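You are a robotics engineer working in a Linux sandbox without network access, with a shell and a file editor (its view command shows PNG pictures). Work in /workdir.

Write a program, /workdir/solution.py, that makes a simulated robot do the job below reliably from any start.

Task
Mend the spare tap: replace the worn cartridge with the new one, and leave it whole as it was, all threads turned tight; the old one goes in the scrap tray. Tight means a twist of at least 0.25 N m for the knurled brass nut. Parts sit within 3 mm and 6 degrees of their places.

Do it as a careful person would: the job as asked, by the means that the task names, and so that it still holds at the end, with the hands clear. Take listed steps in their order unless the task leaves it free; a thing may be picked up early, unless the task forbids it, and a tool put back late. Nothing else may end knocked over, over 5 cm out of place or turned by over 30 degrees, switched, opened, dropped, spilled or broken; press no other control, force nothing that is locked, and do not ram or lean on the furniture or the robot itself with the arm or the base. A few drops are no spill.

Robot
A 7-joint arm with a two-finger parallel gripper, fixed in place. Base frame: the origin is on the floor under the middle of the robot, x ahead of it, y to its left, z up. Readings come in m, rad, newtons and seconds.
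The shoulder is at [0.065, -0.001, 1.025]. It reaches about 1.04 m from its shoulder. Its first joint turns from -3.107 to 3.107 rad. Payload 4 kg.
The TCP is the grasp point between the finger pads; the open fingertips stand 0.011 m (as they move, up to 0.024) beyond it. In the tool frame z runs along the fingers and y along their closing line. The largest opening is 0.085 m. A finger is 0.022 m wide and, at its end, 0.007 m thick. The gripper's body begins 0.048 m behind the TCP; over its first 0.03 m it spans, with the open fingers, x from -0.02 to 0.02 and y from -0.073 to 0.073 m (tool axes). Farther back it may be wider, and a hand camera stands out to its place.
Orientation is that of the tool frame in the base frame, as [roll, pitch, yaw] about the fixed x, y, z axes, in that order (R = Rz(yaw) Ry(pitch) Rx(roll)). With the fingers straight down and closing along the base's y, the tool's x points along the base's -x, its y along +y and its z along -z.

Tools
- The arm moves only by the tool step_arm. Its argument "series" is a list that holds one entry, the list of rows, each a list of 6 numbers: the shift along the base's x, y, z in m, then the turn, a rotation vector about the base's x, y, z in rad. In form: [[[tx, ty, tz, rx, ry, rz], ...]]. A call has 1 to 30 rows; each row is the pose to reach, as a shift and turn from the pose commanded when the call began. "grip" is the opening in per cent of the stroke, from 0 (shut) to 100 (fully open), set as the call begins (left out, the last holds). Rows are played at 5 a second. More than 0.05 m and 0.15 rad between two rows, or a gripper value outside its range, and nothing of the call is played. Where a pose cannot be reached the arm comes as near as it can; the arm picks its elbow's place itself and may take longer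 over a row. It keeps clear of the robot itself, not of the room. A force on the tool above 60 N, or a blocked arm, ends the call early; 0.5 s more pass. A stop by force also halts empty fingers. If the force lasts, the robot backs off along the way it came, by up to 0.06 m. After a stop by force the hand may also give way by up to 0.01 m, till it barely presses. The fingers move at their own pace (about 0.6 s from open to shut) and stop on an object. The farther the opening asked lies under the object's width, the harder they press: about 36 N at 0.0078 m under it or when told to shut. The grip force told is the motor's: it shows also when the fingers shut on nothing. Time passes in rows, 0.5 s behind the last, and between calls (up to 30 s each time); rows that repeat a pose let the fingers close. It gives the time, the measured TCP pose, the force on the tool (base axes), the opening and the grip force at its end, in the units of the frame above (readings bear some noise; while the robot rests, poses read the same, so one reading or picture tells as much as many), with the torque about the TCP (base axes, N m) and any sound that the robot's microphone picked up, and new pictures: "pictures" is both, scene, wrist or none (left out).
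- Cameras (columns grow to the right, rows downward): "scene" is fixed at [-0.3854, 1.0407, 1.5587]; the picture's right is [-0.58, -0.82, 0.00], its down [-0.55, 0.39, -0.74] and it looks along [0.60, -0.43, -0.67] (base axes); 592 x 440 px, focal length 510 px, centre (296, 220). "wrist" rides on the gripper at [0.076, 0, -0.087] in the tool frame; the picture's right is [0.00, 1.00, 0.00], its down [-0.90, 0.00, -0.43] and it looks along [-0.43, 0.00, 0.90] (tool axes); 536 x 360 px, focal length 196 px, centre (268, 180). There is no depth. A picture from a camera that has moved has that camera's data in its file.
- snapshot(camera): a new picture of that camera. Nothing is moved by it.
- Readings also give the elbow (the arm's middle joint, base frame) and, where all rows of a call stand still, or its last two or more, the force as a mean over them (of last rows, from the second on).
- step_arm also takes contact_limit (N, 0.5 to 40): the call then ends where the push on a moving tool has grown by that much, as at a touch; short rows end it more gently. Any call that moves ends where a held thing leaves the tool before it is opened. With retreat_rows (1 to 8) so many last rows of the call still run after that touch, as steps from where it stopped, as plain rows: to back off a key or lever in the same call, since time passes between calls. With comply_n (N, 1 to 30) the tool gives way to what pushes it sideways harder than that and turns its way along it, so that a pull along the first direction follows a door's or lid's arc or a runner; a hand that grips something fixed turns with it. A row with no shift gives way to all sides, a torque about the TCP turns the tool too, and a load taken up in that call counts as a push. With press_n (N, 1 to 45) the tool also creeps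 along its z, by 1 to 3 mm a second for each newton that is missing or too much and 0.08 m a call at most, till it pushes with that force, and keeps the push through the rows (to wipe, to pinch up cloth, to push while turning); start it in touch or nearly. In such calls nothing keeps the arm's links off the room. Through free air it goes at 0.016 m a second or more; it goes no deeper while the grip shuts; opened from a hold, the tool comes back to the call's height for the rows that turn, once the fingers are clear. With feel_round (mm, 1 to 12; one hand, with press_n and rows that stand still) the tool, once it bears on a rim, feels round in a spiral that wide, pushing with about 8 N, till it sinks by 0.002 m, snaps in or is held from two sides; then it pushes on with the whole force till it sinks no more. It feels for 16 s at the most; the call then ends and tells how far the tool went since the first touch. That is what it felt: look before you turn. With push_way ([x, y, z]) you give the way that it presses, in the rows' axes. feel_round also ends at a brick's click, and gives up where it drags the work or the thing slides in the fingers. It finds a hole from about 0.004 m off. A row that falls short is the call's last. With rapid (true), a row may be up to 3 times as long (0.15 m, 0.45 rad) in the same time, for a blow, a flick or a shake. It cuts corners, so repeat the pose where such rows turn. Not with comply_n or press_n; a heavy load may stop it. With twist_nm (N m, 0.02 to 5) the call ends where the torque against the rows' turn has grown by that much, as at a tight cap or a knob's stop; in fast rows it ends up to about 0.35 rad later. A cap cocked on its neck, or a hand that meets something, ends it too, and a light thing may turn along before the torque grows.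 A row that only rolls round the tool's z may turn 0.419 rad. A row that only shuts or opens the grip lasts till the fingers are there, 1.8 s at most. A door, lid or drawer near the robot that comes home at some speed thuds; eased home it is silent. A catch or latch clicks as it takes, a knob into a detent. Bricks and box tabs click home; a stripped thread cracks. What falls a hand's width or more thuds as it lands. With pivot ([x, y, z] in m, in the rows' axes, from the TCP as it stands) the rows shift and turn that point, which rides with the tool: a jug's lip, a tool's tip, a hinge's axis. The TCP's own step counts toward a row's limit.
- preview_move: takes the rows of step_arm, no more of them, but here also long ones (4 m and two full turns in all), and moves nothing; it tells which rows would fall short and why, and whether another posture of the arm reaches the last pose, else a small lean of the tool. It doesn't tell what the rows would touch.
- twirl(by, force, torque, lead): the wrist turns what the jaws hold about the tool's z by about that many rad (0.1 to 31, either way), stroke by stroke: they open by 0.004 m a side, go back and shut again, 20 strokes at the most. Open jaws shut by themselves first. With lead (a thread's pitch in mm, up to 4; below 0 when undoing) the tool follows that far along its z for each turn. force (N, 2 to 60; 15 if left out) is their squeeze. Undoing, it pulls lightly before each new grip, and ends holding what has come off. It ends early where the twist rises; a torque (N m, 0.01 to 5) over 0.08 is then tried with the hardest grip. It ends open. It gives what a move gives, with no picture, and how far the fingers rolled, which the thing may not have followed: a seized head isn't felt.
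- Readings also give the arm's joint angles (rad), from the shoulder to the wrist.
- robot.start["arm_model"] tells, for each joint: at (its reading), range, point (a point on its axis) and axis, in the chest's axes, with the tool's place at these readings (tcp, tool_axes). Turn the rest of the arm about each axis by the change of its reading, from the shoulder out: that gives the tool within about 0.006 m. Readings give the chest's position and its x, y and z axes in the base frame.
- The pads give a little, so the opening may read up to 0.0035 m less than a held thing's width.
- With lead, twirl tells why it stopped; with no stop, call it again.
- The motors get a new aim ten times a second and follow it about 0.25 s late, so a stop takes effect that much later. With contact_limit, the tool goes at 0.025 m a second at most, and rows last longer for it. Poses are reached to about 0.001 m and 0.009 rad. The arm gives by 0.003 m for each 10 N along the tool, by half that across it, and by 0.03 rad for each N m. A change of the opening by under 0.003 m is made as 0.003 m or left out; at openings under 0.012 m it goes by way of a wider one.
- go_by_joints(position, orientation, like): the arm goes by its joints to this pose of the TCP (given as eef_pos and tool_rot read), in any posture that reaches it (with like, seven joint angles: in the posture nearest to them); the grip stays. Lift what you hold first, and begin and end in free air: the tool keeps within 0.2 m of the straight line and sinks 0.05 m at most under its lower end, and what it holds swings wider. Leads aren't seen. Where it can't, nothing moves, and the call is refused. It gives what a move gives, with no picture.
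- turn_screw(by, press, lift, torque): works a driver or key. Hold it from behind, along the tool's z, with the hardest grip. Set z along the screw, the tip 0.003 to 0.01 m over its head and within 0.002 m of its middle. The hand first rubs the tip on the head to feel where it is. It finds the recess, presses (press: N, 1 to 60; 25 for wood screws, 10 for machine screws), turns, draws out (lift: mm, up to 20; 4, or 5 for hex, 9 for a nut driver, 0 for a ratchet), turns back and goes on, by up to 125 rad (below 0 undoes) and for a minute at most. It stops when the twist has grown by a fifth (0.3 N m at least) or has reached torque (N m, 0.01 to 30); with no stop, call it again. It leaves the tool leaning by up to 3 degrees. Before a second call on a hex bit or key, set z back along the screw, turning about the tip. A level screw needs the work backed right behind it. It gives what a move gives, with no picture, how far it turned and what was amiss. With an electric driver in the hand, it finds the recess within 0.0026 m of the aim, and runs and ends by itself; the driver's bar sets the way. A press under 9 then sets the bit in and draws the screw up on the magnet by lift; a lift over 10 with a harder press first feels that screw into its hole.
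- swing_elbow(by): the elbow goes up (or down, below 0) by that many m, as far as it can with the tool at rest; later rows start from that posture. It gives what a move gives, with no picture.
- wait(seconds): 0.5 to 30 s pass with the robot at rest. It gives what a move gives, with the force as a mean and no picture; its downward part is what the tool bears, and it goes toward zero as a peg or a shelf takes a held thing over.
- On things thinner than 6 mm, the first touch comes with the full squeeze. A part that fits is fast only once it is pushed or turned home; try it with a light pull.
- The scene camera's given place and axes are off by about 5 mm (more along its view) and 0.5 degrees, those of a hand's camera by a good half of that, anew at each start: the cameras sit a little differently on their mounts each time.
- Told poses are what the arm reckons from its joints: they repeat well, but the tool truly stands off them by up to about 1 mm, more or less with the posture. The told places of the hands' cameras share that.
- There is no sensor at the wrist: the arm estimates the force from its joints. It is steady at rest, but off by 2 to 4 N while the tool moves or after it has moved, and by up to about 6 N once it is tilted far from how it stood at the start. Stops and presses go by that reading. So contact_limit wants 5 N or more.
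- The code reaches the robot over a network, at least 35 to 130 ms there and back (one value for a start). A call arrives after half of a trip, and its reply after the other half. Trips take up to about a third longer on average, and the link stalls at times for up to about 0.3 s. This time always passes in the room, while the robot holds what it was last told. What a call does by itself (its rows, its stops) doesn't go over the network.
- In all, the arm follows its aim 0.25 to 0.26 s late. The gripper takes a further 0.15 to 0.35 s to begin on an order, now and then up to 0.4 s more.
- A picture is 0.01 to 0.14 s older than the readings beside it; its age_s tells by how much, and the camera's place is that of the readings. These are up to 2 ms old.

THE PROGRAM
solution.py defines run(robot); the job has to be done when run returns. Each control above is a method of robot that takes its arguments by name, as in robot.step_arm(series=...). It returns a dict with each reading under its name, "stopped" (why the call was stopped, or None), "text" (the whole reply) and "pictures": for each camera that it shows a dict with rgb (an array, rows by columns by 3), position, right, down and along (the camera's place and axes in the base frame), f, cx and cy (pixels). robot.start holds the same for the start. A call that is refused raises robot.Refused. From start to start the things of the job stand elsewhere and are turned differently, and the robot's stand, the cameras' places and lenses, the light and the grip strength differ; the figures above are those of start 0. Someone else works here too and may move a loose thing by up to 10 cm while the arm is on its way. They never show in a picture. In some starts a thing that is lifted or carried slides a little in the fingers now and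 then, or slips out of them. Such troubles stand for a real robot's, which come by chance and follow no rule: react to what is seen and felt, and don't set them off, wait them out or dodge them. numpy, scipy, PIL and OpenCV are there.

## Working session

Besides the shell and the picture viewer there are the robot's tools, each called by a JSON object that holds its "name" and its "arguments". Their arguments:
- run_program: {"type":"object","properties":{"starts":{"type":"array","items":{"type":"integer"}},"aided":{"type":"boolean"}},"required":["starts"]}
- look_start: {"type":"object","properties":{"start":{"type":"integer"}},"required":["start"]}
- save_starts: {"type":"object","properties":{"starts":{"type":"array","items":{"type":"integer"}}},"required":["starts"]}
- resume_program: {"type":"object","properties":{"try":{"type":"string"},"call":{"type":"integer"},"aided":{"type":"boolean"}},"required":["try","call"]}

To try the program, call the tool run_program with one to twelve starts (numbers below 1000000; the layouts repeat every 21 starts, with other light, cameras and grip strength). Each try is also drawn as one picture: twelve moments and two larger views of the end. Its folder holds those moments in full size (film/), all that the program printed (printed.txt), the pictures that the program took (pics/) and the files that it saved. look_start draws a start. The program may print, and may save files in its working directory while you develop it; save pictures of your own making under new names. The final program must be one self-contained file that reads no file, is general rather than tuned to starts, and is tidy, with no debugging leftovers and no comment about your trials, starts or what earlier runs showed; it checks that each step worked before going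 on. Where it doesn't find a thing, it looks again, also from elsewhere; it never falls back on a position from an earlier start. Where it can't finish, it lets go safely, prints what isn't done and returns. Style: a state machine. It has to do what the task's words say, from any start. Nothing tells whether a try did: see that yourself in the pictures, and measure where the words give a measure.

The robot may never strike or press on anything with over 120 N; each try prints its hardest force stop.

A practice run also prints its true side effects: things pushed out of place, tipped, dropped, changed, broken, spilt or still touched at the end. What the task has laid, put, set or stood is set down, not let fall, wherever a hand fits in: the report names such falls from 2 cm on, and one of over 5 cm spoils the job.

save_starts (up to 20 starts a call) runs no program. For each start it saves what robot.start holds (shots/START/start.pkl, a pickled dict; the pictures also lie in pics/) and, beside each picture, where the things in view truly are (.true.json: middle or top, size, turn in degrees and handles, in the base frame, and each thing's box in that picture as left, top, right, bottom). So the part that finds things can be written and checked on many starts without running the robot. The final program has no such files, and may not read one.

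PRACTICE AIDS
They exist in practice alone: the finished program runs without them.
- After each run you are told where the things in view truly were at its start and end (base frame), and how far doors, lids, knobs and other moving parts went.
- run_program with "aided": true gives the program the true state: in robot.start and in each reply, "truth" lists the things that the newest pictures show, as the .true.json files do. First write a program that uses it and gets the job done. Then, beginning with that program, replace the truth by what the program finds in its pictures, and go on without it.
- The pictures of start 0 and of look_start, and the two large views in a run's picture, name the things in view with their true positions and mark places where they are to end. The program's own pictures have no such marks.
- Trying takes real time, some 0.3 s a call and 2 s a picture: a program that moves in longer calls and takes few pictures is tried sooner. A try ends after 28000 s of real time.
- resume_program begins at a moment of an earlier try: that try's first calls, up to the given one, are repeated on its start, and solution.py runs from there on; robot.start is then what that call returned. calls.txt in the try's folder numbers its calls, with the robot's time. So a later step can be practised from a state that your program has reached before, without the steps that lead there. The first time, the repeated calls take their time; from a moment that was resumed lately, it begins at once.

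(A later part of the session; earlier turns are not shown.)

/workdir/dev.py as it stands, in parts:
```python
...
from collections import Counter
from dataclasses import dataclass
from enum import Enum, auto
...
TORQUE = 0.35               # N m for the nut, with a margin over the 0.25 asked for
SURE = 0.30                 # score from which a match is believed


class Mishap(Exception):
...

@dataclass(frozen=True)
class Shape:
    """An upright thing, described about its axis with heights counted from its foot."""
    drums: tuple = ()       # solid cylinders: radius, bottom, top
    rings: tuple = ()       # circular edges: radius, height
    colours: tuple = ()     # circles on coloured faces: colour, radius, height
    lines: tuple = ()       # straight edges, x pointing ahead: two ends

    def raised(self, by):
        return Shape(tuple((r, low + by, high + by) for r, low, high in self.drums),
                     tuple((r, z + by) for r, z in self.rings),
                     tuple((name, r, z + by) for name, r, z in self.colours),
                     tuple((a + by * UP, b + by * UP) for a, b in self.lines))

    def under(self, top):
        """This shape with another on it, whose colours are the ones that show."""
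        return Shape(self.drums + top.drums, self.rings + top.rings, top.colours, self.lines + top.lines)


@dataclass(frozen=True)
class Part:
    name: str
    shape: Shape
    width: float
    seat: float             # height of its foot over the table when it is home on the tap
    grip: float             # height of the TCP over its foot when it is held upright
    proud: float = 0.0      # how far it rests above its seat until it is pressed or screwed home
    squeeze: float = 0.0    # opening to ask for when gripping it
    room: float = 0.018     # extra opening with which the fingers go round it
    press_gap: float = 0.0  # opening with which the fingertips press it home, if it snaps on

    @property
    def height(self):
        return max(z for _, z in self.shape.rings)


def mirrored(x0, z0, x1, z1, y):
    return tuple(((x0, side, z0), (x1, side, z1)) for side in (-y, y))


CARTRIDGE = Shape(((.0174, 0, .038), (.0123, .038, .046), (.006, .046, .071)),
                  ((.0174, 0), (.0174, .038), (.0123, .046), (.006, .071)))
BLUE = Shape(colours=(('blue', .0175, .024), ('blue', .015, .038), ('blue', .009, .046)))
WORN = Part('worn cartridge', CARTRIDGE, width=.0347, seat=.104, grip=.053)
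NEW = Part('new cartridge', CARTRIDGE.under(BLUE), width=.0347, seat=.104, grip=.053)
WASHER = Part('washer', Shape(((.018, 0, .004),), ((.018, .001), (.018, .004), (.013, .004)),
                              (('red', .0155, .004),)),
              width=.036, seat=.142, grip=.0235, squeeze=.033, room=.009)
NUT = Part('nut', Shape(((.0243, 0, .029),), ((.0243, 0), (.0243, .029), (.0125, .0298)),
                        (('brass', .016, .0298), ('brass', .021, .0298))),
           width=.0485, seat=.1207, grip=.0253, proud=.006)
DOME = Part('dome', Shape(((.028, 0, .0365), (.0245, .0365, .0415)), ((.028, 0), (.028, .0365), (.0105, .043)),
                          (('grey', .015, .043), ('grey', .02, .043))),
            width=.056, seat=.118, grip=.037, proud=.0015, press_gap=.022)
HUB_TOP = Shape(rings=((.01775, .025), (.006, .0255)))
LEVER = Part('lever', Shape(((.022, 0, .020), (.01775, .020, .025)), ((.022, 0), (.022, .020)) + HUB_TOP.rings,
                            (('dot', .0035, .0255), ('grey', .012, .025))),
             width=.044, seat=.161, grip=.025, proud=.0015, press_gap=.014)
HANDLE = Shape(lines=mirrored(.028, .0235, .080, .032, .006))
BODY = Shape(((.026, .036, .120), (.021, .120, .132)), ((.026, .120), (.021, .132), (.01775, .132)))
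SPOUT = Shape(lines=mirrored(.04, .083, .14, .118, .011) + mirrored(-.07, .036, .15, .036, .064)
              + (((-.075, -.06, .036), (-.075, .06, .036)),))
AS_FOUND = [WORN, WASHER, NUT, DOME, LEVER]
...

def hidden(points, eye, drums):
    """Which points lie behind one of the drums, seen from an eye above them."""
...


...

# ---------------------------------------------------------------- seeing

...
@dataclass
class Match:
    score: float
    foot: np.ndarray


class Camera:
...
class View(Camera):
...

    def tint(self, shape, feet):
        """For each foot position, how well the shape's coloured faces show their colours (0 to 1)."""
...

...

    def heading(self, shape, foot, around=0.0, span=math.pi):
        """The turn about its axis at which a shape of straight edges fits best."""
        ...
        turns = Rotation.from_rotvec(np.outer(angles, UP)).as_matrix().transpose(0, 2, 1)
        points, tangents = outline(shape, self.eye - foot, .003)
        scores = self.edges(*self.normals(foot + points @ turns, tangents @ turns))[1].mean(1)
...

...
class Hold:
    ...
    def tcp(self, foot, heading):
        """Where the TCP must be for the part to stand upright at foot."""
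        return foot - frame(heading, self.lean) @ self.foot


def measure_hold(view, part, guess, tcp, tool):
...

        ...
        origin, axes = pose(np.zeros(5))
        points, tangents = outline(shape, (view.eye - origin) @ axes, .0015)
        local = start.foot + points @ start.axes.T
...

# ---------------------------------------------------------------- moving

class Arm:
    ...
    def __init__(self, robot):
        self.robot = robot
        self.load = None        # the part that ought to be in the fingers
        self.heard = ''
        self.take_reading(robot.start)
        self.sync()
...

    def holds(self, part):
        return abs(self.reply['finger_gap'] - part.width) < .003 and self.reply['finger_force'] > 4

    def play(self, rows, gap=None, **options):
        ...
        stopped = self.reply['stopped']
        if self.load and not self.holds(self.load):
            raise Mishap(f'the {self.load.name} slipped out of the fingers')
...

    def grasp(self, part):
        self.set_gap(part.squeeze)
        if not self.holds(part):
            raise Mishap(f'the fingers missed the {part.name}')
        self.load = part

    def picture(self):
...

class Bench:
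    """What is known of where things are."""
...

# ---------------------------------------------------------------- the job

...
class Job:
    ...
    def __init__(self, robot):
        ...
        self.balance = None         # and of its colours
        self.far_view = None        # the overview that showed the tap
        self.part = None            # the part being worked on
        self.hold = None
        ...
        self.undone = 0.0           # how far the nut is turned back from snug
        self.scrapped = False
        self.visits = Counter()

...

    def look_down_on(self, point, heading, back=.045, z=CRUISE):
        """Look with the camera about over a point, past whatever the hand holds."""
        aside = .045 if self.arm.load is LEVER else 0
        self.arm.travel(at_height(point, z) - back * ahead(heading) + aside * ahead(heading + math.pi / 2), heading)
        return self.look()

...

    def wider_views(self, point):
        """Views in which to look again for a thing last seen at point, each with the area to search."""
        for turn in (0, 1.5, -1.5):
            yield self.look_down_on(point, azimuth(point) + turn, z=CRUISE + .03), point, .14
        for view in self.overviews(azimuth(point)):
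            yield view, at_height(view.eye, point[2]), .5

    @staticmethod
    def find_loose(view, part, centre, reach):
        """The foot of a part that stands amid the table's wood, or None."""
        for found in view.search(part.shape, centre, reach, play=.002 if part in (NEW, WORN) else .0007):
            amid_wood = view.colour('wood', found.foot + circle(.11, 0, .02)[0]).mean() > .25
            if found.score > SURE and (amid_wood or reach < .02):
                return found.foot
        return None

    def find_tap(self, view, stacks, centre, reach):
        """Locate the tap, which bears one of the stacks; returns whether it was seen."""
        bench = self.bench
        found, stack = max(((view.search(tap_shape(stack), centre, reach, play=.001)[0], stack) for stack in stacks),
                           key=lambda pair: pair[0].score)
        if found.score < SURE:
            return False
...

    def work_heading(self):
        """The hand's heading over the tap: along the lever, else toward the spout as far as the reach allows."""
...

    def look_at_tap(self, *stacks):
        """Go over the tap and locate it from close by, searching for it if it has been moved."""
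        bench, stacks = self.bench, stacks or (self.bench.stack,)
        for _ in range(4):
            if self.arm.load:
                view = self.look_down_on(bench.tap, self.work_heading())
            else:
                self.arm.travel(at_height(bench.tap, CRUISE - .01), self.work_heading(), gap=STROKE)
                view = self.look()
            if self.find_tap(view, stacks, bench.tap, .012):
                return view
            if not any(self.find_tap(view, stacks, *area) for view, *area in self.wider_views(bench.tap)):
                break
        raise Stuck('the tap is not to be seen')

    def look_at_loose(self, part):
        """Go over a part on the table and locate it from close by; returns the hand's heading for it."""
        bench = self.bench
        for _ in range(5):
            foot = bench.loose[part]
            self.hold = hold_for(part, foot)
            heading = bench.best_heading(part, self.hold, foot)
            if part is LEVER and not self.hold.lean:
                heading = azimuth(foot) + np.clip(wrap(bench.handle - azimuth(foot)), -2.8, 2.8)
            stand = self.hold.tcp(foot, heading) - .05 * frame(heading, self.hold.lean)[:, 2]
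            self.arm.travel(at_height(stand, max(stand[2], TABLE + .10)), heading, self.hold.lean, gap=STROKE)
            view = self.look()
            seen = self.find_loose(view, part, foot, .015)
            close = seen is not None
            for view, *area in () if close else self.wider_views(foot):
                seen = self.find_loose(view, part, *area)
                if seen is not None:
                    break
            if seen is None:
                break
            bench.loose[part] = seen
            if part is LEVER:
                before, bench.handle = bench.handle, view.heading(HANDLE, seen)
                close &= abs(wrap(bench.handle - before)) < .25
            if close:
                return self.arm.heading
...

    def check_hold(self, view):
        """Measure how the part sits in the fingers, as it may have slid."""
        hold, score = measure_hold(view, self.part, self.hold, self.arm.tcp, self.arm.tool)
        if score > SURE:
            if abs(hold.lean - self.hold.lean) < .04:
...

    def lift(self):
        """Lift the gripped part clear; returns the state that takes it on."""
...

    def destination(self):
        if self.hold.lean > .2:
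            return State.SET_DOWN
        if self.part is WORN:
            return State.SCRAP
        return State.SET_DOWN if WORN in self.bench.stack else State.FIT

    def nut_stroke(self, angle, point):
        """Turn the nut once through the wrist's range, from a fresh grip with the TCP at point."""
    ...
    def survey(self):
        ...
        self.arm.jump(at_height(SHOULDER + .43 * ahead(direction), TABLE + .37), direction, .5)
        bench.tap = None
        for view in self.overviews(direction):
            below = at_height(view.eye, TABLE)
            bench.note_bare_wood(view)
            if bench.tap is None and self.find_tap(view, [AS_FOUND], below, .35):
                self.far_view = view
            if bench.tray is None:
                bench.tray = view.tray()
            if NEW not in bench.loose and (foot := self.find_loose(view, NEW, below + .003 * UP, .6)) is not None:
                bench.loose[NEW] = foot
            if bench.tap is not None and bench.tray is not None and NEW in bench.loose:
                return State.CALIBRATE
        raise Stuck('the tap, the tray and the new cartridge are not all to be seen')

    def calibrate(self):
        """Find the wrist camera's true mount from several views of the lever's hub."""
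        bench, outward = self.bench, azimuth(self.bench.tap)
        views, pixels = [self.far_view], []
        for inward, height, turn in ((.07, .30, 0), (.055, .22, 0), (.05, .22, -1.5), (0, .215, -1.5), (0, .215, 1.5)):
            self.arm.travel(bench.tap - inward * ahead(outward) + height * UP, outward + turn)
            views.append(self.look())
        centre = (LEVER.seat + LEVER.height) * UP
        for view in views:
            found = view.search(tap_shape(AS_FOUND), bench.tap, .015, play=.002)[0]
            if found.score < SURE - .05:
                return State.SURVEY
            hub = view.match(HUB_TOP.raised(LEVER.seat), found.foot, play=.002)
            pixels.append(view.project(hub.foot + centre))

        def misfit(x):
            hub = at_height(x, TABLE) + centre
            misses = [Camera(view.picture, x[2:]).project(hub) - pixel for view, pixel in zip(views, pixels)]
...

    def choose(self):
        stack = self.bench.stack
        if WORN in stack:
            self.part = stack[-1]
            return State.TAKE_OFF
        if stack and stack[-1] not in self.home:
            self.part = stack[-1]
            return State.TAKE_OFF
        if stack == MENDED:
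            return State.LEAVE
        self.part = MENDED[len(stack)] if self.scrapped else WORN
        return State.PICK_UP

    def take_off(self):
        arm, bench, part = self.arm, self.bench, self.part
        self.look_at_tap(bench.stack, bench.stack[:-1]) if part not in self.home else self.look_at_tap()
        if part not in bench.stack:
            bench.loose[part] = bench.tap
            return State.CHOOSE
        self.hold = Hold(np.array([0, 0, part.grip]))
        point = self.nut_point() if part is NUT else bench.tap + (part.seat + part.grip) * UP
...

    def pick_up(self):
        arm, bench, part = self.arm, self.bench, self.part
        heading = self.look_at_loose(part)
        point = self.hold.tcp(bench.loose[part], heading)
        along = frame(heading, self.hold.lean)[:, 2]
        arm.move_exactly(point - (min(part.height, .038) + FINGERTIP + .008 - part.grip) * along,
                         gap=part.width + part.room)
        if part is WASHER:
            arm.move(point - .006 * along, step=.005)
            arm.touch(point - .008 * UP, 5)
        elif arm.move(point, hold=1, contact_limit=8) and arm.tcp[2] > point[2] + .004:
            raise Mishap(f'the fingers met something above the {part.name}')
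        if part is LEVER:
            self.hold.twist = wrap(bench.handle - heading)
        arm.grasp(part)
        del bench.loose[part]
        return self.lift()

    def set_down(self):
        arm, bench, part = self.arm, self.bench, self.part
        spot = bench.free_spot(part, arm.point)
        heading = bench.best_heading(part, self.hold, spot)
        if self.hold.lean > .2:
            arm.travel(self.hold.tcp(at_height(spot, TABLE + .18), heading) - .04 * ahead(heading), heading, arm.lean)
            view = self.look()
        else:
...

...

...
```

View /workdir/tmp/a.png

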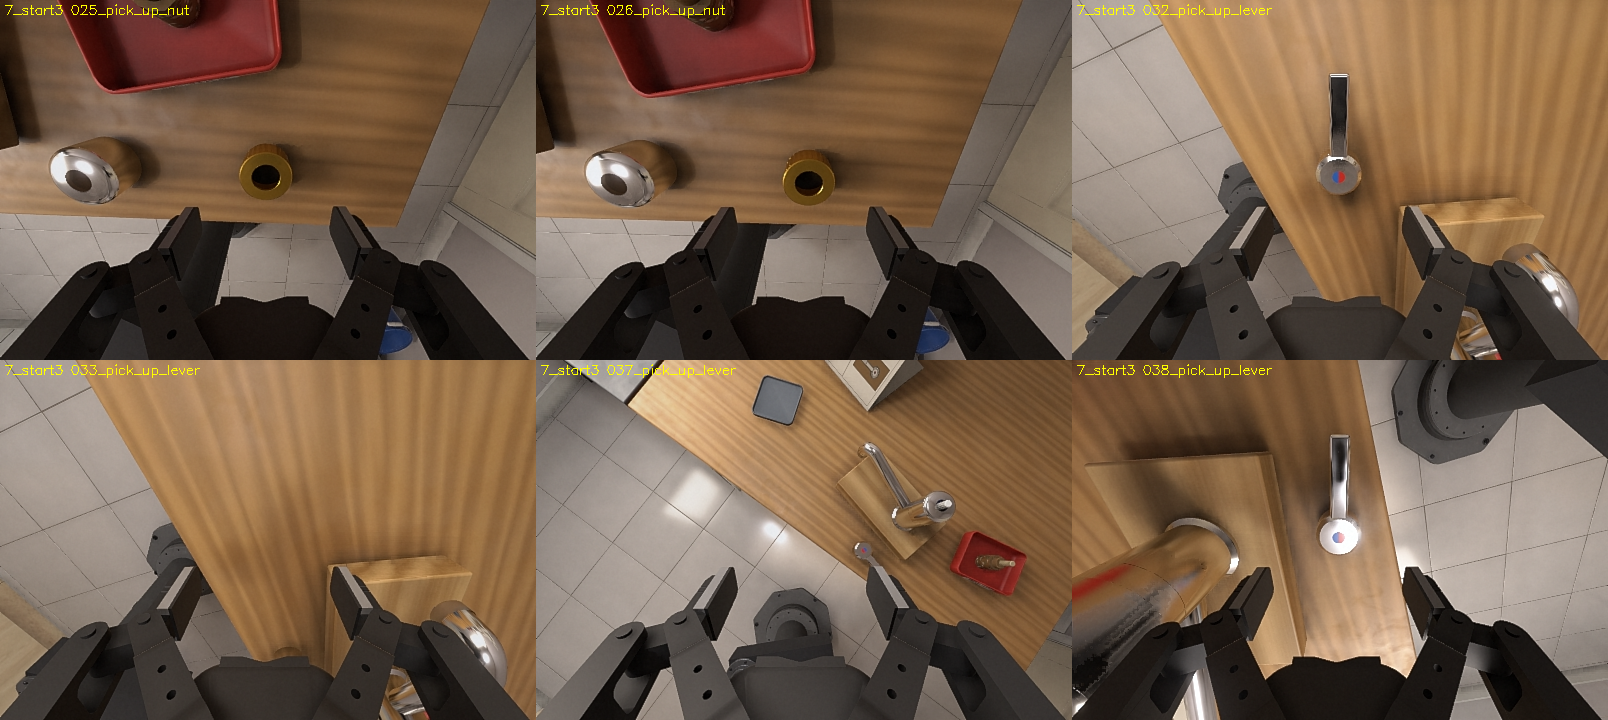

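```bash
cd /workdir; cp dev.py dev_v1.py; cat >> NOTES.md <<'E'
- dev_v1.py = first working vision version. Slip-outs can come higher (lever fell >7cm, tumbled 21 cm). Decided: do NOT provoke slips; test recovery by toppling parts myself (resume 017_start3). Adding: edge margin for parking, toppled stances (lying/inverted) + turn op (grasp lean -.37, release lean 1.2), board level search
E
python - <<'E'
s=open('dev.py').read()
def rep(a,b,n=1):
    global s
    assert s.count(a)>=1,a
    s=s.replace(a,b)
def between(a,b,new):
    global s
    i=s.index(a); j=s.index(b,i); s=s[:i]+new+s[j:]

rep("from dataclasses import dataclass","from dataclasses import dataclass, field, replace")
rep("""SURE = 0.30 ""","""BOARD = 0.036               # thickness of the tap's board
UPRIGHT, LYING, INVERTED = 0.0, math.pi / 2, math.pi
SURE = 0.30 """)
between("@dataclass(frozen=True)\nclass Shape","def mirrored",'''@dataclass(frozen=True, eq=False)
class Shape:
    """A thing described about its axis, with heights counted from its foot."""
    drums: tuple = ()       # solid cylinders: radius, bottom, top
    rings: tuple = ()       # circular edges: radius, height
    colours: tuple = ()     # circles on coloured faces: colour, radius, height
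    lines: tuple = ()       # straight edges, x pointing ahead: two ends
    axes: np.ndarray = field(default_factory=lambda: np.eye(3))     # how it is turned and
    foot: np.ndarray = field(default_factory=lambda: np.zeros(3))   # shifted from its anchor

    def raised(self, by):
        return Shape(tuple((r, low + by, high + by) for r, low, high in self.drums),
                     tuple((r, z + by) for r, z in self.rings),
                     tuple((name, r, z + by) for name, r, z in self.colours),
                     tuple((a + by * UP, b + by * UP) for a, b in self.lines))

    def under(self, top):
        """This shape with another on it, whose colours are the ones that show."""
        return Shape(self.drums + top.drums, self.rings + top.rings, top.colours, self.lines + top.lines)

    @property
    def top(self):
        return max(z * self.axes[2, 2] for _, z in self.rings) + self.foot[2]

    def showing(self, points, eye):
        """Which of its own points are not behind one of its drums, for an eye given from its anchor."""
        ray = (eye - self.foot) @ self.axes - points + 1e-9
        nearest = -(points * ray)[:, :2].sum(1) / (ray[:, :2] ** 2).sum(1)
        behind = np.zeros(len(points), bool)
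        for radius, low, high in self.drums:
            ends = [np.maximum((z - points[:, 2]) / ray[:, 2], 0) for z in (low + .0003, high - .0012)]
            enter, leave = np.sort(ends, axis=0)
            passing = points + ray * np.clip(nearest, enter, leave)[:, None]
            behind |= (leave > 0) & (np.hypot(passing[:, 0], passing[:, 1]) < radius - .0003)
        return ~behind

    def outline(self, eye, spacing=.002):
        """Points and tangents of the edges and silhouettes that an eye sees, all given from the anchor."""
        pieces = [circle(r, z, spacing) for r, z in self.rings] + [segment(a, b, spacing) for a, b in self.lines]
        own_eye = (eye - self.foot) @ self.axes
        away, bearing = math.hypot(*own_eye[:2]), math.atan2(own_eye[1], own_eye[0])
        for radius, low, high in self.drums:
            for side in (-1, 1) if away > 1.3 * radius else ():
                foot = radius * ahead(bearing + side * math.acos(radius / away))
                foreshortened = np.linalg.norm(own_eye - high * UP) / away
                pieces.append(segment(foot + low * UP, foot + high * UP, spacing * foreshortened))
        points, tangents = (np.vstack(x) for x in zip(*pieces))
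        seen = self.showing(points, eye)
        return self.foot + points[seen] @ self.axes.T, tangents[seen] @ self.axes.T

    def patches(self, eye):
        """The coloured faces that an eye sees, as a colour and points."""
        for name, radius, z in self.colours:
            points = circle(radius, z, radius / 2)[0]
            points = points[self.showing(points, eye)]
            if len(points):
                yield name, self.foot + points @ self.axes.T


@dataclass(frozen=True, eq=False)
class Part:
    name: str
    shape: Shape
    toppled: Shape          # its looks from the side and from below
    width: float
    seat: float             # height of its foot over the table when it is home on the tap
    grip: float             # height of the TCP over its foot when it is held upright
    waist: float            # how far from its foot it is gripped when it has toppled
    proud: float = 0.0      # how far it rests above its seat until it is pressed or screwed home
    squeeze: float = 0.0    # opening to ask for when gripping it
    room: float = 0.018     # extra opening with which the fingers go round it
    press_gap: float = 0.0  # opening with which the fingertips press it home, if it snaps on

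    @property
    def height(self):
        return self.shape.top

    def waist_height(self, tilt):
        return {UPRIGHT: self.waist, LYING: self.width / 2, INVERTED: self.height - self.waist}[tilt]

    def resting(self, tilt, heading, twist=0.0):
        """Its shape when tipped toward heading, anchored on the table under its waist."""
        if tilt == UPRIGHT:
            return self.shape
        axes = Rotation.from_euler('ZYZ', [heading, tilt, twist]).as_matrix()
        return replace(self.toppled, axes=axes, foot=self.waist_height(tilt) * UP - self.waist * axes[:, 2])


''')
between("CARTRIDGE = Shape(","BODY = Shape(",'''CARTRIDGE = Shape(((.0174, 0, .038), (.0123, .038, .046), (.006, .046, .071)),
                  ((.0174, 0), (.0174, .038), (.0123, .046), (.006, .071)))
BLUE_CARTRIDGE = replace(CARTRIDGE, colours=(('blue', .0175, .024), ('blue', .015, .038), ('blue', .009, .046)))
RING = Shape(((.018, 0, .004),), ((.018, .001), (.018, .004), (.013, .004)), (('red', .0155, .004),))
NUT_TOP = Shape(((.0243, 0, .029),), ((.0243, 0), (.0243, .029), (.0125, .0298)),
                (('brass', .016, .0298), ('brass', .021, .0298)))
NUT_SIDE = NUT_TOP.under(Shape(rings=((.021, 0),), colours=(('brass', .0244, .015), ('brass', .017, 0))))
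DOME_TOP = Shape(((.028, 0, .0365), (.0245, .0365, .0415)), ((.028, 0), (.028, .0365), (.0105, .043)),
                 (('grey', .015, .043), ('grey', .02, .043)))
DOME_SIDE = DOME_TOP.under(Shape(rings=((.0255, 0),)))
HUB_TOP = Shape(rings=((.01775, .025), (.006, .0255)), colours=(('dot', .0035, .0255), ('grey', .012, .025)))
HUB = Shape(((.022, 0, .020), (.01775, .020, .025)), ((.022, 0), (.022, .020))).under(HUB_TOP)
HANDLE = Shape(lines=mirrored(.028, .0235, .080, .032, .006))
HUB_SIDE = HUB.under(HANDLE).under(Shape(rings=((.0065, 0),)))

WORN = Part('worn cartridge', CARTRIDGE, CARTRIDGE, width=.0347, seat=.104, grip=.053, waist=.019)
NEW = Part('new cartridge', BLUE_CARTRIDGE, BLUE_CARTRIDGE, width=.0347, seat=.104, grip=.053, waist=.019)
WASHER = Part('washer', RING, RING, width=.036, seat=.142, grip=.0235, waist=.002, squeeze=.033, room=.009)
NUT = Part('nut', NUT_TOP, NUT_SIDE, width=.0485, seat=.1207, grip=.0253, waist=.016, proud=.006)
DOME = Part('dome', DOME_TOP, DOME_SIDE, width=.056, seat=.118, grip=.037, waist=.019, proud=.0015, press_gap=.022)
LEVER = Part('lever', HUB, HUB_SIDE, width=.044, seat=.161, grip=.025, waist=.001, proud=.0015, press_gap=.014)
''')
between("def hidden(","# ---------------------------------------------------------------- seeing","")
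rep('''class Match:
    score: float
    foot: np.ndarray
''','''class Match:
    score: float
    point: np.ndarray       # where the shape's anchor is
    turn: float             # how far it had to be turned about the vertical
''')
between("    def tint(self","    def heading(self",'''    def tint(self, shape, anchors):
        """For each place of the anchor, how well the shape's coloured faces show their colours (0 to 1)."""
        shares = [self.colour(name, anchors[:, None] + points).mean(1)
                  for name, points in shape.patches(self.eye - anchors.mean(0))]
        return np.mean(shares, 0) if shares else np.ones(len(anchors))

    def match(self, shape, anchor, play):
        """Fit a shape that is very near anchor, at a height that is known to about play."""
        round_about = abs(shape.axes[2, 2]) > .9 and not shape.lines
        q, score = self.align(*shape.outline(self.eye - anchor), lambda q: (anchor + q[:3], spin(q[3])),
                              (.005, .005, play, 1e-6 if round_about else .1))
        tint = self.tint(replace(shape, axes=spin(q[3]) @ shape.axes), anchor + q[None, :3])[0]
        return Match(score * (.4 + .6 * tint), anchor + q[:3], q[3])

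    def scan(self, shape, centre, reach):
        """The likeliest places of a shape within reach of centre, as a rough score and an anchor."""
        step = 1.4 * (self.eye[2] - centre[2] - shape.top) / self.focal
        n = int(reach / step) + 1
        grid = centre + step * np.dstack([*np.mgrid[-n:n + 1, -n:n + 1], np.zeros((2 * n + 1, 2 * n + 1))])
        scores = np.zeros(grid.shape[:2], 'f4')
        for i in range(0, len(grid), 32):
            for j in range(0, len(grid), 32):
                tile = np.s_[i:i + 32, j:j + 32]
                anchors = grid[tile].reshape(-1, 3)
                if n > 16 and self.colour('wood', anchors).mean() < .03:
                    continue
                tint = self.tint(shape, anchors)
                if n <= 16 or tint.max() > .15:
                    points, tangents = shape.outline(self.eye - anchors.mean(0), 4 * step)
                    likeness = self.edges(*self.normals(anchors[:, None] + points, tangents))[1].mean(1)
                    scores[tile] = (likeness * (.4 + .6 * tint)).reshape(scores[tile].shape)
        peaks = np.argwhere(scores == cv2.dilate(scores, np.ones((5, 5))))
        return [(scores[i, j], grid[i, j]) for i, j in peaks[np.argsort(-scores[tuple(peaks.T)])[:6]]]

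    def search(self, shape, centre, reach, play):
        """The best match of a shape within reach of centre."""
        return max((self.match(shape, anchor, play) for _, anchor in self.scan(shape, centre, reach)),
                   key=lambda found: found.score)

''')
rep("points, tangents = outline(shape, self.eye - foot, .003)","points, tangents = shape.outline(self.eye - foot, .003)")
rep("points, tangents = outline(shape, (view.eye - origin) @ axes, .0015)","points, tangents = shape.outline((view.eye - origin) @ axes, .0015)")
between("@dataclass\nclass Hold","    @property\n    def axes",'''@dataclass
class Rest:
    """How a loose part rests."""
    point: np.ndarray       # on its support, under its waist
    tilt: float = UPRIGHT
    heading: float = 0.0    # of its top if it lies on its side, else of the lever's handle
    score: float = 0.0


def stances(part, toppled):
    """The tilts, headings and twists in which to look for a part."""
    found = [(UPRIGHT, 0.0, 0.0)]
    if toppled and part is not WASHER:
        headings = np.linspace(-math.pi, math.pi, 30, endpoint=False)
        found += [(LYING, heading, twist) for heading in headings for twist in ((-1.3, 1.3) if part is LEVER else (0,))]
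        if part is LEVER:
            found += [(INVERTED, heading, math.pi) for heading in headings]
        elif part in (NUT, DOME):
            found.append((INVERTED, 0.0, 0.0))
    return found


def find_rest(view, part, centre, reach, toppled=False):
    """The likeliest way in which a part rests near centre."""
    rough = sorted(((score, anchor, stance) for stance in stances(part, toppled)
                    for score, anchor in view.scan(part.resting(*stance), centre, reach)), key=lambda x: -x[0])
    rests = []
    for tilt in (UPRIGHT, LYING, INVERTED):
        for _, anchor, stance in [x for x in rough if x[2][0] == tilt][:12]:
            found = view.match(part.resting(*stance), anchor, .002 if part in (NEW, WORN) else .001)
            amid_wood = view.colour('wood', found.point + circle(.11, 0, .02)[0]).mean() > .2
            rests.append(Rest(found.point, tilt, stance[1] + found.turn, found.score * (amid_wood or reach < .03)))
    rest = max(rests, key=lambda rest: rest.score)
    if part is LEVER and rest.tilt == UPRIGHT:
        rest.heading = view.heading(HANDLE, rest.point)
    return rest


@dataclass
class Hold:
    """How a part sits in the fingers, and how it will rest when set down with the tool leaning by lean."""
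    foot: np.ndarray        # the point of its support under it then, in the tool's frame
    lean: float = 0.0
    twist: float = 0.0      # the part's heading less the tool's
    tilt: float = UPRIGHT
    toppled: bool = False   # it was taken up from its side or its head

    @property
    def fit_for_tap(self):
        return self.lean < .2 and not self.toppled

''')
rep('''"""Where the TCP must be for the part to stand upright at foot."""''','''"""Where the TCP must be for the part to rest at foot."""''')

# arm: width measured at the grasp
rep('''        self.load = None        # the part that ought to be in the fingers
''','''        self.load = None        # the part that ought to be in the fingers
        self.load_gap = 0.0
''')
rep('''    def holds(self, part):
        return abs(self.reply['finger_gap'] - part.width) < .003 and self.reply['finger_force'] > 4
''','''    def pinches(self):
        return self.reply['finger_gap'] > .005 and self.reply['finger_force'] > 4

    def holds_load(self):
        return self.load is not None and self.pinches() and self.reply['finger_gap'] > self.load_gap - .003
''')
rep("if self.load and not self.holds(self.load):","if self.load and not self.holds_load():")
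rep('''    def grasp(self, part):
        self.set_gap(part.squeeze)
        if not self.holds(part):
            raise Mishap(f'the fingers missed the {part.name}')
        self.load = part
''','''    def grasp(self, part, anyhow=False):
        self.set_gap(part.squeeze)
        if not self.pinches() or abs(self.reply['finger_gap'] - part.width) > (.04 if anyhow else .003):
            raise Mishap(f'the fingers missed the {part.name}')
        self.load, self.load_gap = part, min(part.width, self.reply['finger_gap'])
''')

between("class Bench:","# ---------------------------------------------------------------- the job",'''@dataclass
class Grasp:
    tcp: np.ndarray
    heading: float
    lean: float
    gap: float              # the opening with which to go round the part
    hold: Hold


def grasp_for(part, rest, heading, lean):
    """The grasp of a resting part from a given side; None where the fingers cannot take it that way."""
    tool, gap = frame(heading, lean), part.width + part.room
    twist = wrap(rest.heading - heading)
    askew = abs(wrap(2 * twist)) / 2
    if rest.tilt == UPRIGHT:
        if lean < 0 or part is LEVER and askew > .7:
            return None
        foot = np.array([0, 0, part.grip])
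        if lean:
            corner_to_foot = [min(.007, .75 * part.height), 0, -min(part.grip - FINGERTIP, .012)]
            foot = np.array([-.011, 0, FINGERTIP]) + frame(0, lean).T @ corner_to_foot
        return Grasp(rest.point - tool @ foot, heading, lean, gap, Hold(foot, lean, twist if part is LEVER else 0))
    if part is LEVER and abs(askew - (rest.tilt - LYING)) > .15:
        return None
    pads, tilt, release = np.array([0, 0, .012]), rest.tilt, lean
    if lean <= 0 and part is not WORN and (rest.tilt == INVERTED or abs(twist) < .3):
        tilt, release = rest.tilt - LYING, min(lean + math.pi / 2, 1.2)
        twist = math.pi / 2 if tilt == UPRIGHT else 0
    if rest.tilt == LYING and askew > .15:
        gap = STROKE
    foot = pads - part.waist_height(tilt) * frame(0, release).T @ UP
    return Grasp(rest.point + part.waist_height(rest.tilt) * UP - tool @ pads, heading, lean, gap,
                 Hold(foot, release, twist, tilt, toppled=True))


class Bench:
    """What is known of where things are, and where the hand has room."""
    CELL = .005

    def __init__(self):
        self.tap = None         # the tap's axis, at table height
        self.spout = None       # the spout's heading
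        self.handle = None      # the lever's heading while it is on the tap
        self.tray = None
        self.stack = list(AS_FOUND)
        self.loose = {}         # how each part rests that is off the tap
        xs = np.arange(-1.2, 1.2, self.CELL)
        self.cells = np.dstack([*np.meshgrid(xs, xs), np.full((len(xs), len(xs)), TABLE)])
        self.bare = np.zeros(self.cells.shape[:2], bool)
        self.from_edge = None   # maps of the distance from the table's edge
        self.from_tall = None   # and from unknown things on it, which may be tall

    def distances(self, free):
        return cv2.distanceTransform(free.astype('u1'), cv2.DIST_L2, 5) * self.CELL

    def read(self, chart, points):
        return sample(chart, (points[..., :2] - self.cells[0, 0, :2]) / self.CELL)

    def chart_table(self, views):
        bare = np.any([view.colour('wood', self.cells) > .55 for view in views], 0).astype('u1')
        self.bare = cv2.morphologyEx(bare, cv2.MORPH_CLOSE, np.ones((3, 3))) > 0
        broad = cv2.morphologyEx(self.bare.astype('u1'), cv2.MORPH_OPEN, np.ones((7, 7)))
        rim = max(cv2.findContours(broad, cv2.RETR_EXTERNAL, cv2.CHAIN_APPROX_SIMPLE)[0], key=cv2.contourArea)
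        table = cv2.fillConvexPoly(np.zeros_like(bare), cv2.convexHull(rim), 1) > 0
        self.bare &= table
        self.from_edge = self.distances(table)
        unknown = table & ~self.bare & (apart(self.cells, self.loose[NEW].point) > .12)
        for a, b, half, _ in self.obstacles():
            unknown &= from_segment(self.cells, a, b) > half + .04
        self.from_tall = self.distances(cv2.morphologyEx(unknown.astype('u1'), cv2.MORPH_OPEN, np.ones((7, 7))) == 0)

    def rule_out(self, spot):
        self.bare &= apart(self.cells, spot) > .03

    def on_board(self, point):
        along, across, _ = (point - self.tap) @ spin(self.spout)
        return -.075 < along < .16 and abs(across) < .064 and apart(point, self.tap) > .04

    def obstacles(self, but=None):
        """Upright walls: two ends, half the thickness and the height."""
        along = ahead(self.spout)
        walls = [(self.tap, self.tap, .034, .18), (self.tap, self.tap + .17 * along, .014, .135),
                 (self.tap - .03 * along, self.tap + .115 * along, .076, BOARD), (self.tray, self.tray, .08, .03)]
        if WORN not in self.stack + [but, *self.loose]:
            walls.append((self.tray, self.tray, .035, .08))
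        for part, rest in self.loose.items():
            if part is not but:
                walls.append((rest.point, rest.point, part.width / 2, part.height + .005))
                if part is LEVER:
                    walls.append((rest.point, rest.point + .08 * ahead(rest.heading), .008, .035))
        return walls

    def ease(self, part, tcp, heading, lean, gap, twist=0.0):
        """How well a pose suits the hand: its distance from other things up to 3 cm, less any overreach."""
        knobs = [(0, gap / 2 + .004, .012, .012), (0, gap / 2 + .02, -.025, .016), (0, .055, -.058, .022),
                 (.076, .025, -.08, .028)] + [(0, 0, -back, .05) for back in (.10, .16, .22, .28)]
        knobs = [(x, side * y, z, radius) for x, y, z, radius in knobs for side in (-1, 1)]
        if part is LEVER:
            knobs += [(*(frame(0, lean).T @ (out * ahead(twist) + .005 * UP)), .008) for out in (.045, .08)]
        knobs = np.array(knobs)
        points, radii = tcp + knobs[:, :3] @ frame(heading, lean).T, knobs[:, 3]
        heights = points[:, 2] - TABLE - .01 - radii * abs(math.sin(lean))
        gaps = [np.maximum(from_segment(points, a, b) - half - radii, 3 * (heights - top))
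                for a, b, half, top in self.obstacles(part)]
        gaps.append(self.read(self.from_tall, points) - radii + .2 * heights - .02)
        stretch = np.linalg.norm(wrist_offset(tcp, heading, lean))
        return min(np.min(gaps), .03) - 5 * max(stretch - .70, .29 - stretch, 0)

    def best_grasp(self, part):
        """Straight from above and roomy if it can be; a toppled part so that it can be turned back up."""
        rest = self.loose[part]
        outward = azimuth(rest.point)
        turns = [*np.linspace(-2.2, 2.2, 23)] + [np.clip(wrap(rest.heading + k * math.pi / 2 - outward), -2.85, 2.85)
                                                 for k in range(4)]

        def worth(grasp):
            hold = grasp.hold
            twist = abs(wrap(rest.heading - grasp.heading))
            value = self.ease(part, grasp.tcp, grasp.heading, grasp.lean, grasp.gap, hold.twist)
            value -= .002 * abs(grasp.heading - outward)
            if rest.tilt == LYING:
                value -= .05 * abs(wrap(2 * twist))
            elif part is LEVER and rest.tilt == UPRIGHT:
                value -= .015 * twist
            if hold.tilt < rest.tilt:
                return value - .02 * grasp.lean
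            return value - (.04 if grasp.lean or hold.toppled else 0) - .02 * abs(grasp.lean)

        grasps = (grasp_for(part, rest, outward + turn, lean)
                  for lean in (-.37, -.18, 0, *np.arange(.3, 1.21, .1)) for turn in turns)
        return max(filter(None, grasps), key=worth)

    def best_heading(self, part, hold, foot):
        """How well a held part can be set down at foot, and the hand's heading for it."""
        def worth(heading):
            return (self.ease(part, hold.tcp(foot, heading), heading, hold.lean, part.width + part.room, hold.twist)
                    - .002 * abs(heading - azimuth(foot)))

        widest = 2.2 if hold.lean < .2 else .8
        return max((worth(heading), heading) for heading in azimuth(foot) + np.linspace(-widest, widest, 17))

    def free_spot(self, part, hold, near):
        """A roomy place on the bare table, well away from its edge, and the hand's heading for it."""
        free = self.bare.copy()
        for a, b, half, _ in self.obstacles(part):
            free &= from_segment(self.cells, a, b) > half
        room, radius = self.distances(free), apart(self.cells, SHOULDER)
        from_tap = from_segment(self.cells, self.tap, self.tap + .17 * ahead(self.spout))
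        worth = (np.min([room, from_tap - .05, self.from_tall - .05], 0).clip(max=.09 if part is LEVER else .065)
                 + .25 * self.from_edge.clip(max=.16) - .03 * apart(self.cells, near) - .1 * (radius - .62).clip(0))
        usable = (radius < .68) & (radius > .36) & (room > .04)
        spots, worth = self.cells[::3, ::3][usable[::3, ::3]], worth[::3, ::3][usable[::3, ::3]]
        if not len(spots):
            raise Stuck(f'there is no room to set the {part.name} down')
        options = [(worth[i], *self.best_heading(part, hold, spots[i]), spots[i]) for i in np.argsort(-worth)[:120]]
        _, _, heading, spot = max(options, key=lambda option: option[0] + 2 * min(option[1], .02) + .2 * option[1])
        return spot, heading


''')

rep('''        self.far_view = None        # the overview that showed the tap
''','''        self.far_views = []         # the overviews, first the one that showed the tap
''')
rep('''        self.scrapped = False
        self.visits''','''        self.fallen = set()         # loose parts that may not be upright
        self.scrapped = False
        self.visits''')
between("    def wider_views(","    def work_heading(",'''    def wider_views(self, point):
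        """Views in which to look again for a thing last seen at point, each with the area to search."""
        for turn in (0, 1.5):
            yield self.look_down_on(point, azimuth(point) + turn, z=CRUISE + .04), point, .16
        for view in self.overviews(azimuth(point)):
            yield view, at_height(view.eye, point[2]), .5

    def find_tap(self, view, stacks, centre, reach, play=.001):
        """Locate the tap, which bears one of the stacks; returns whether it was seen."""
        bench = self.bench
        found = max((view.search(tap_shape(stack), centre, reach, play) for stack in stacks), key=lambda m: m.score)
        if found.score < (SURE if reach < .03 else LIKELY):
            return False
        moved = bench.tap is None or apart(found.point, bench.tap) > .015
        bench.tap = at_height(found.point, TABLE)
        if moved or self.arm.load is not LEVER:
            bench.spout = view.heading(SPOUT, found.point, *(() if moved else (bench.spout, .2)))
        if LEVER in stacks[0]:
            bench.handle = view.heading(HANDLE, found.point + LEVER.seat * UP)
        return True

''')
between("    def look_at_tap(","    def check_hold(",'''    def look_at_tap(self, *stacks):
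        """Go over the tap and locate it from close by, searching for it if it has been moved."""
        bench, stacks = self.bench, stacks or (self.bench.stack,)
        for _ in range(4):
            if self.arm.load:
                view = self.look_down_on(bench.tap, self.work_heading())
            else:
                self.arm.travel(at_height(bench.tap, CRUISE - .01), self.work_heading(), gap=STROKE)
                view = self.look()
            if self.find_tap(view, stacks, bench.tap, .012, play=.001 if len(stacks) == 1 else .003):
                return view
            if not any(self.find_tap(view, stacks, *area) for view, *area in self.wider_views(bench.tap)):
                break
        raise Stuck('the tap is not to be seen')

    def is_on_tap(self, part):
        """Look whether the part tops the tap, and note what is seen."""
        bench = self.bench
        below = [other for other in bench.stack if other is not part]
        view = self.look_at_tap(below + [part], below)
        there = view.search(part.shape, bench.tap + part.seat * UP, .005, .003).score > SURE
        bench.stack = below + [part] * bool(there)
        if not there:
            self.lose(part, bench.tap)
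        return there

    def lose(self, part, near):
        self.bench.loose[part] = Rest(at_height(near, TABLE))
        self.fallen.add(part)

    def search_for(self, part, tried):
        """Look for a loose part over the table and the tap's board; None if it shows nowhere new."""
        bench = self.bench
        for view, centre, reach in self.wider_views(at_height(bench.loose[part].point, TABLE + .002)):
            for toppled in (False, True):
                rests = [find_rest(view, part, centre, reach, toppled)]
                if apart(centre, bench.tap) < reach + .1:
                    rest = find_rest(view, part, bench.tap + .04 * ahead(bench.spout) + BOARD * UP, .12, toppled)
                    rests += [rest] * bool(bench.on_board(rest.point))
                rest = max(rests, key=lambda rest: rest.score)
                if rest.score > LIKELY and all(apart(rest.point, point) > .015 for point in tried):
                    return rest
        return None

    def look_at_loose(self, part):
        """Go over a loose part and locate it from close by; returns the grasp for it."""
        arm, bench, tried = self.arm, self.bench, []
        for _ in range(6):
            grasp, point = bench.best_grasp(part), bench.loose[part].point
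            lean = max(grasp.lean, 0)
            stand = point + .02 * UP - .08 * frame(grasp.heading, lean)[:, 2]
            arm.travel(at_height(stand, max(stand[2], point[2] + part.grip + .05, TABLE + .10)), grasp.heading, lean,
                       gap=STROKE)
            rest = find_rest(self.look(), part, point, .015, part in self.fallen)
            if rest.score > SURE:
                bench.loose[part] = rest
                return bench.best_grasp(part)
            if part in self.fallen:
                tried.append(point)
            self.fallen.add(part)
            bench.loose[part] = self.search_for(part, tried) or bench.loose[part]
        raise Stuck(f'the {part.name} is not to be seen')

''')
rep('''        hold, score = measure_hold(view, self.part, self.hold, self.arm.tcp, self.arm.tool)
''','''        if self.hold.toppled:
            return
        hold, score = measure_hold(view, self.part, self.hold, self.arm.tcp, self.arm.tool)
''')
rep('''SURE = 0.30                 # score from which a match is believed
''','''SURE = 0.30                 # score from which a match is believed
LIKELY = 0.24               # and from which it is worth a closer look
''')
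between("    def destination(","    def nut_stroke(",'''    def destination(self):
        if self.part is WORN and (self.hold.fit_for_tap or self.hold.toppled):
            return State.SCRAP
        return State.FIT if self.hold.fit_for_tap and WORN not in self.bench.stack else State.SET_DOWN

''')
between("        bench.tap = None\n        for view in self.overviews","    def choose(",'''        bench.tap = None
        for view in self.overviews(direction):
            below = at_height(view.eye, TABLE)
            first = bench.tap is None and self.find_tap(view, [AS_FOUND], below, .35, play=.003)
            self.far_views.insert(0 if first else len(self.far_views), view)
            if bench.tray is None:
                bench.tray = view.tray()
            if NEW not in bench.loose and (rest := find_rest(view, NEW, below + .003 * UP, .6)).score > LIKELY:
                bench.loose[NEW] = rest
            if bench.tap is not None and bench.tray is not None and NEW in bench.loose:
                return State.CALIBRATE
        raise Stuck('the tap, the tray and the new cartridge are not all to be seen')

    def calibrate(self):
        """Find the wrist camera's true mount from several views of the lever's hub, and chart the table."""
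        bench, outward = self.bench, azimuth(self.bench.tap)
        pictures = [self.far_views[0].picture]
        for inward, height, turn in ((.07, .30, 0), (.055, .22, 0), (.05, .22, -1.5), (0, .215, -1.5), (0, .215, 1.5)):
            self.arm.travel(bench.tap - inward * ahead(outward) + height * UP, outward + turn)
            pictures.append(self.arm.picture())
        for play in (.004, .001):
            views = [View(picture, self.mount, self.balance) for picture in pictures]
            fit = fit_mount(views, bench.tap, play)
            if fit is None:
                return State.SURVEY
            bench.tap, self.mount = fit
        bench.spout = bench.handle = views[1].heading(SPOUT.under(HANDLE.raised(LEVER.seat)), bench.tap)
        bench.chart_table(views + self.far_views[1:])
        return State.CHOOSE

''')
rep('''# ---------------------------------------------------------------- moving
''','''def fit_mount(views, tap, play):
    """The tap's axis and the camera's mount on which all views of the whole tap agree, or None."""
    middle = (LEVER.seat + LEVER.height) * UP
    hubs = [view.match(HUB_TOP.raised(LEVER.seat), view.search(tap_shape(AS_FOUND), tap, .015, play).point, play)
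            for view in views]
    sights = [(view.picture, view.project(hub.point + middle)) for view, hub in zip(views, hubs) if hub.score > .2]
    if len(sights) < len(views) - 1:
        return None

    def misfit(x):
        misses = [Camera(picture, x[2:]).project(at_height(x, TABLE) + middle) - pixel for picture, pixel in sights]
        return np.r_[np.concatenate(misses) / .25, x[2:] / [.002, .002, .004, .005, .005, .005]]

    fit = least_squares(misfit, np.r_[tap[:2], np.zeros(6)], x_scale=.001)
    return (at_height(fit.x, TABLE), fit.x[2:]) if np.abs(fit.fun).max() < 5 else None


# ---------------------------------------------------------------- moving
''')
between("    def choose(","        self.hold = Hold(np.array([0, 0, part.grip]))",'''    def choose(self):
        stack = self.bench.stack
        if WORN in stack or stack and stack[-1] not in self.home:
            self.part = stack[-1]
            return State.TAKE_OFF
        if stack == MENDED:
            return State.LEAVE
        self.part = MENDED[len(stack)] if self.scrapped else WORN
        return State.PICK_UP

    def take_off(self):
        arm, bench, part = self.arm, self.bench, self.part
        if part in self.home:
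            self.look_at_tap()
        elif not self.is_on_tap(part):
            return State.CHOOSE
''')
between("    def pick_up(","    def scrap(",'''    def pick_up(self):
        arm, bench, part = self.arm, self.bench, self.part
        grasp = self.look_at_loose(part)
        rest, self.hold = bench.loose[part], grasp.hold
        above = grasp.tcp + (.05 if self.hold.toppled else min(part.height, .038) + .008) * UP
        arm.travel(at_height(above, max(above[2], arm.point[2])), grasp.heading, grasp.lean)
        arm.move_exactly(above, gap=grasp.gap)
        if part is WASHER:
            arm.touch(grasp.tcp - .008 * UP, 5)
        elif arm.move(grasp.tcp, hold=1, contact_limit=8) and arm.tcp[2] > grasp.tcp[2] + .004:
            self.fallen.add(part)
            raise Mishap(f'the fingers met something above the {part.name}')
        self.fallen.add(part)
        arm.grasp(part, anyhow=rest.tilt == LYING and self.hold.tilt == LYING)
        self.fallen.remove(part)
        del bench.loose[part]
        return self.lift()

    def set_down(self):
        arm, bench, part = self.arm, self.bench, self.part
        spot, heading = bench.free_spot(part, self.hold, arm.point)
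        view = self.look_down_on(spot, heading, lean=min(max(self.hold.lean, 0), .6))
        self.check_hold(view)
        hold = self.hold
        patch = np.vstack([circle(radius, 0, .006)[0] for radius in (.008, .02, .032)])
        if np.mean(view.colour('wood', spot + patch) > .02) > .8:
            arm.travel(hold.tcp(at_height(spot, TABLE + .10), heading), heading, hold.lean)
            if -.007 < self.lower_onto(spot, heading, TABLE + .04) < (.025 if hold.toppled else .007):
                self.let_go()
                bench.loose[part] = Rest(spot, hold.tilt, heading + hold.twist)
                if hold.toppled:
                    self.fallen.add(part)
                self.back_off()
                return State.CHOOSE
        bench.rule_out(spot)
        return State.SET_DOWN

''')
rep('''    def look_down_on(self, point, heading, back=.045, z=CRUISE):
        """Look with the camera about over a point, past whatever the hand holds."""
        aside = .045 if self.arm.load is LEVER else 0
        self.arm.travel(at_height(point, z) - back * ahead(heading) + aside * ahead(heading + math.pi / 2), heading)
''','''    def look_down_on(self, point, heading, back=.045, z=CRUISE, lean=0.0):
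        """Look down on a point, past whatever the hand holds."""
        back += (z - point[2]) * math.tan(lean) / 2
        aside = .05 if self.arm.load is LEVER else 0
        self.arm.travel(at_height(point, z) + spin(heading) @ [-back, aside, 0], heading, lean)
''')
rep('''    def lift(self):''','''    def back_off(self):
        self.arm.move(self.arm.point - .04 * self.arm.axes[:, 2] + .01 * UP, step=.02)

    def lift(self):''')
rep('''        self.hold.lean = max(self.hold.lean, hold_for(WORN, floor).lean)
        heading = bench.best_heading(WORN, self.hold, floor)
''','''        beyond = apart(floor, SHOULDER) - .69
        if beyond > 0:
            self.hold.lean = max(self.hold.lean, math.asin(min(beyond / WRIST, .8)) + .05)
        heading = bench.best_heading(WORN, self.hold, floor)[1]
''')
rep('''        arm.move(arm.point - .05 * arm.axes[:, 2], step=.02)
        self.scrapped''','''        self.back_off()
        self.scrapped''')
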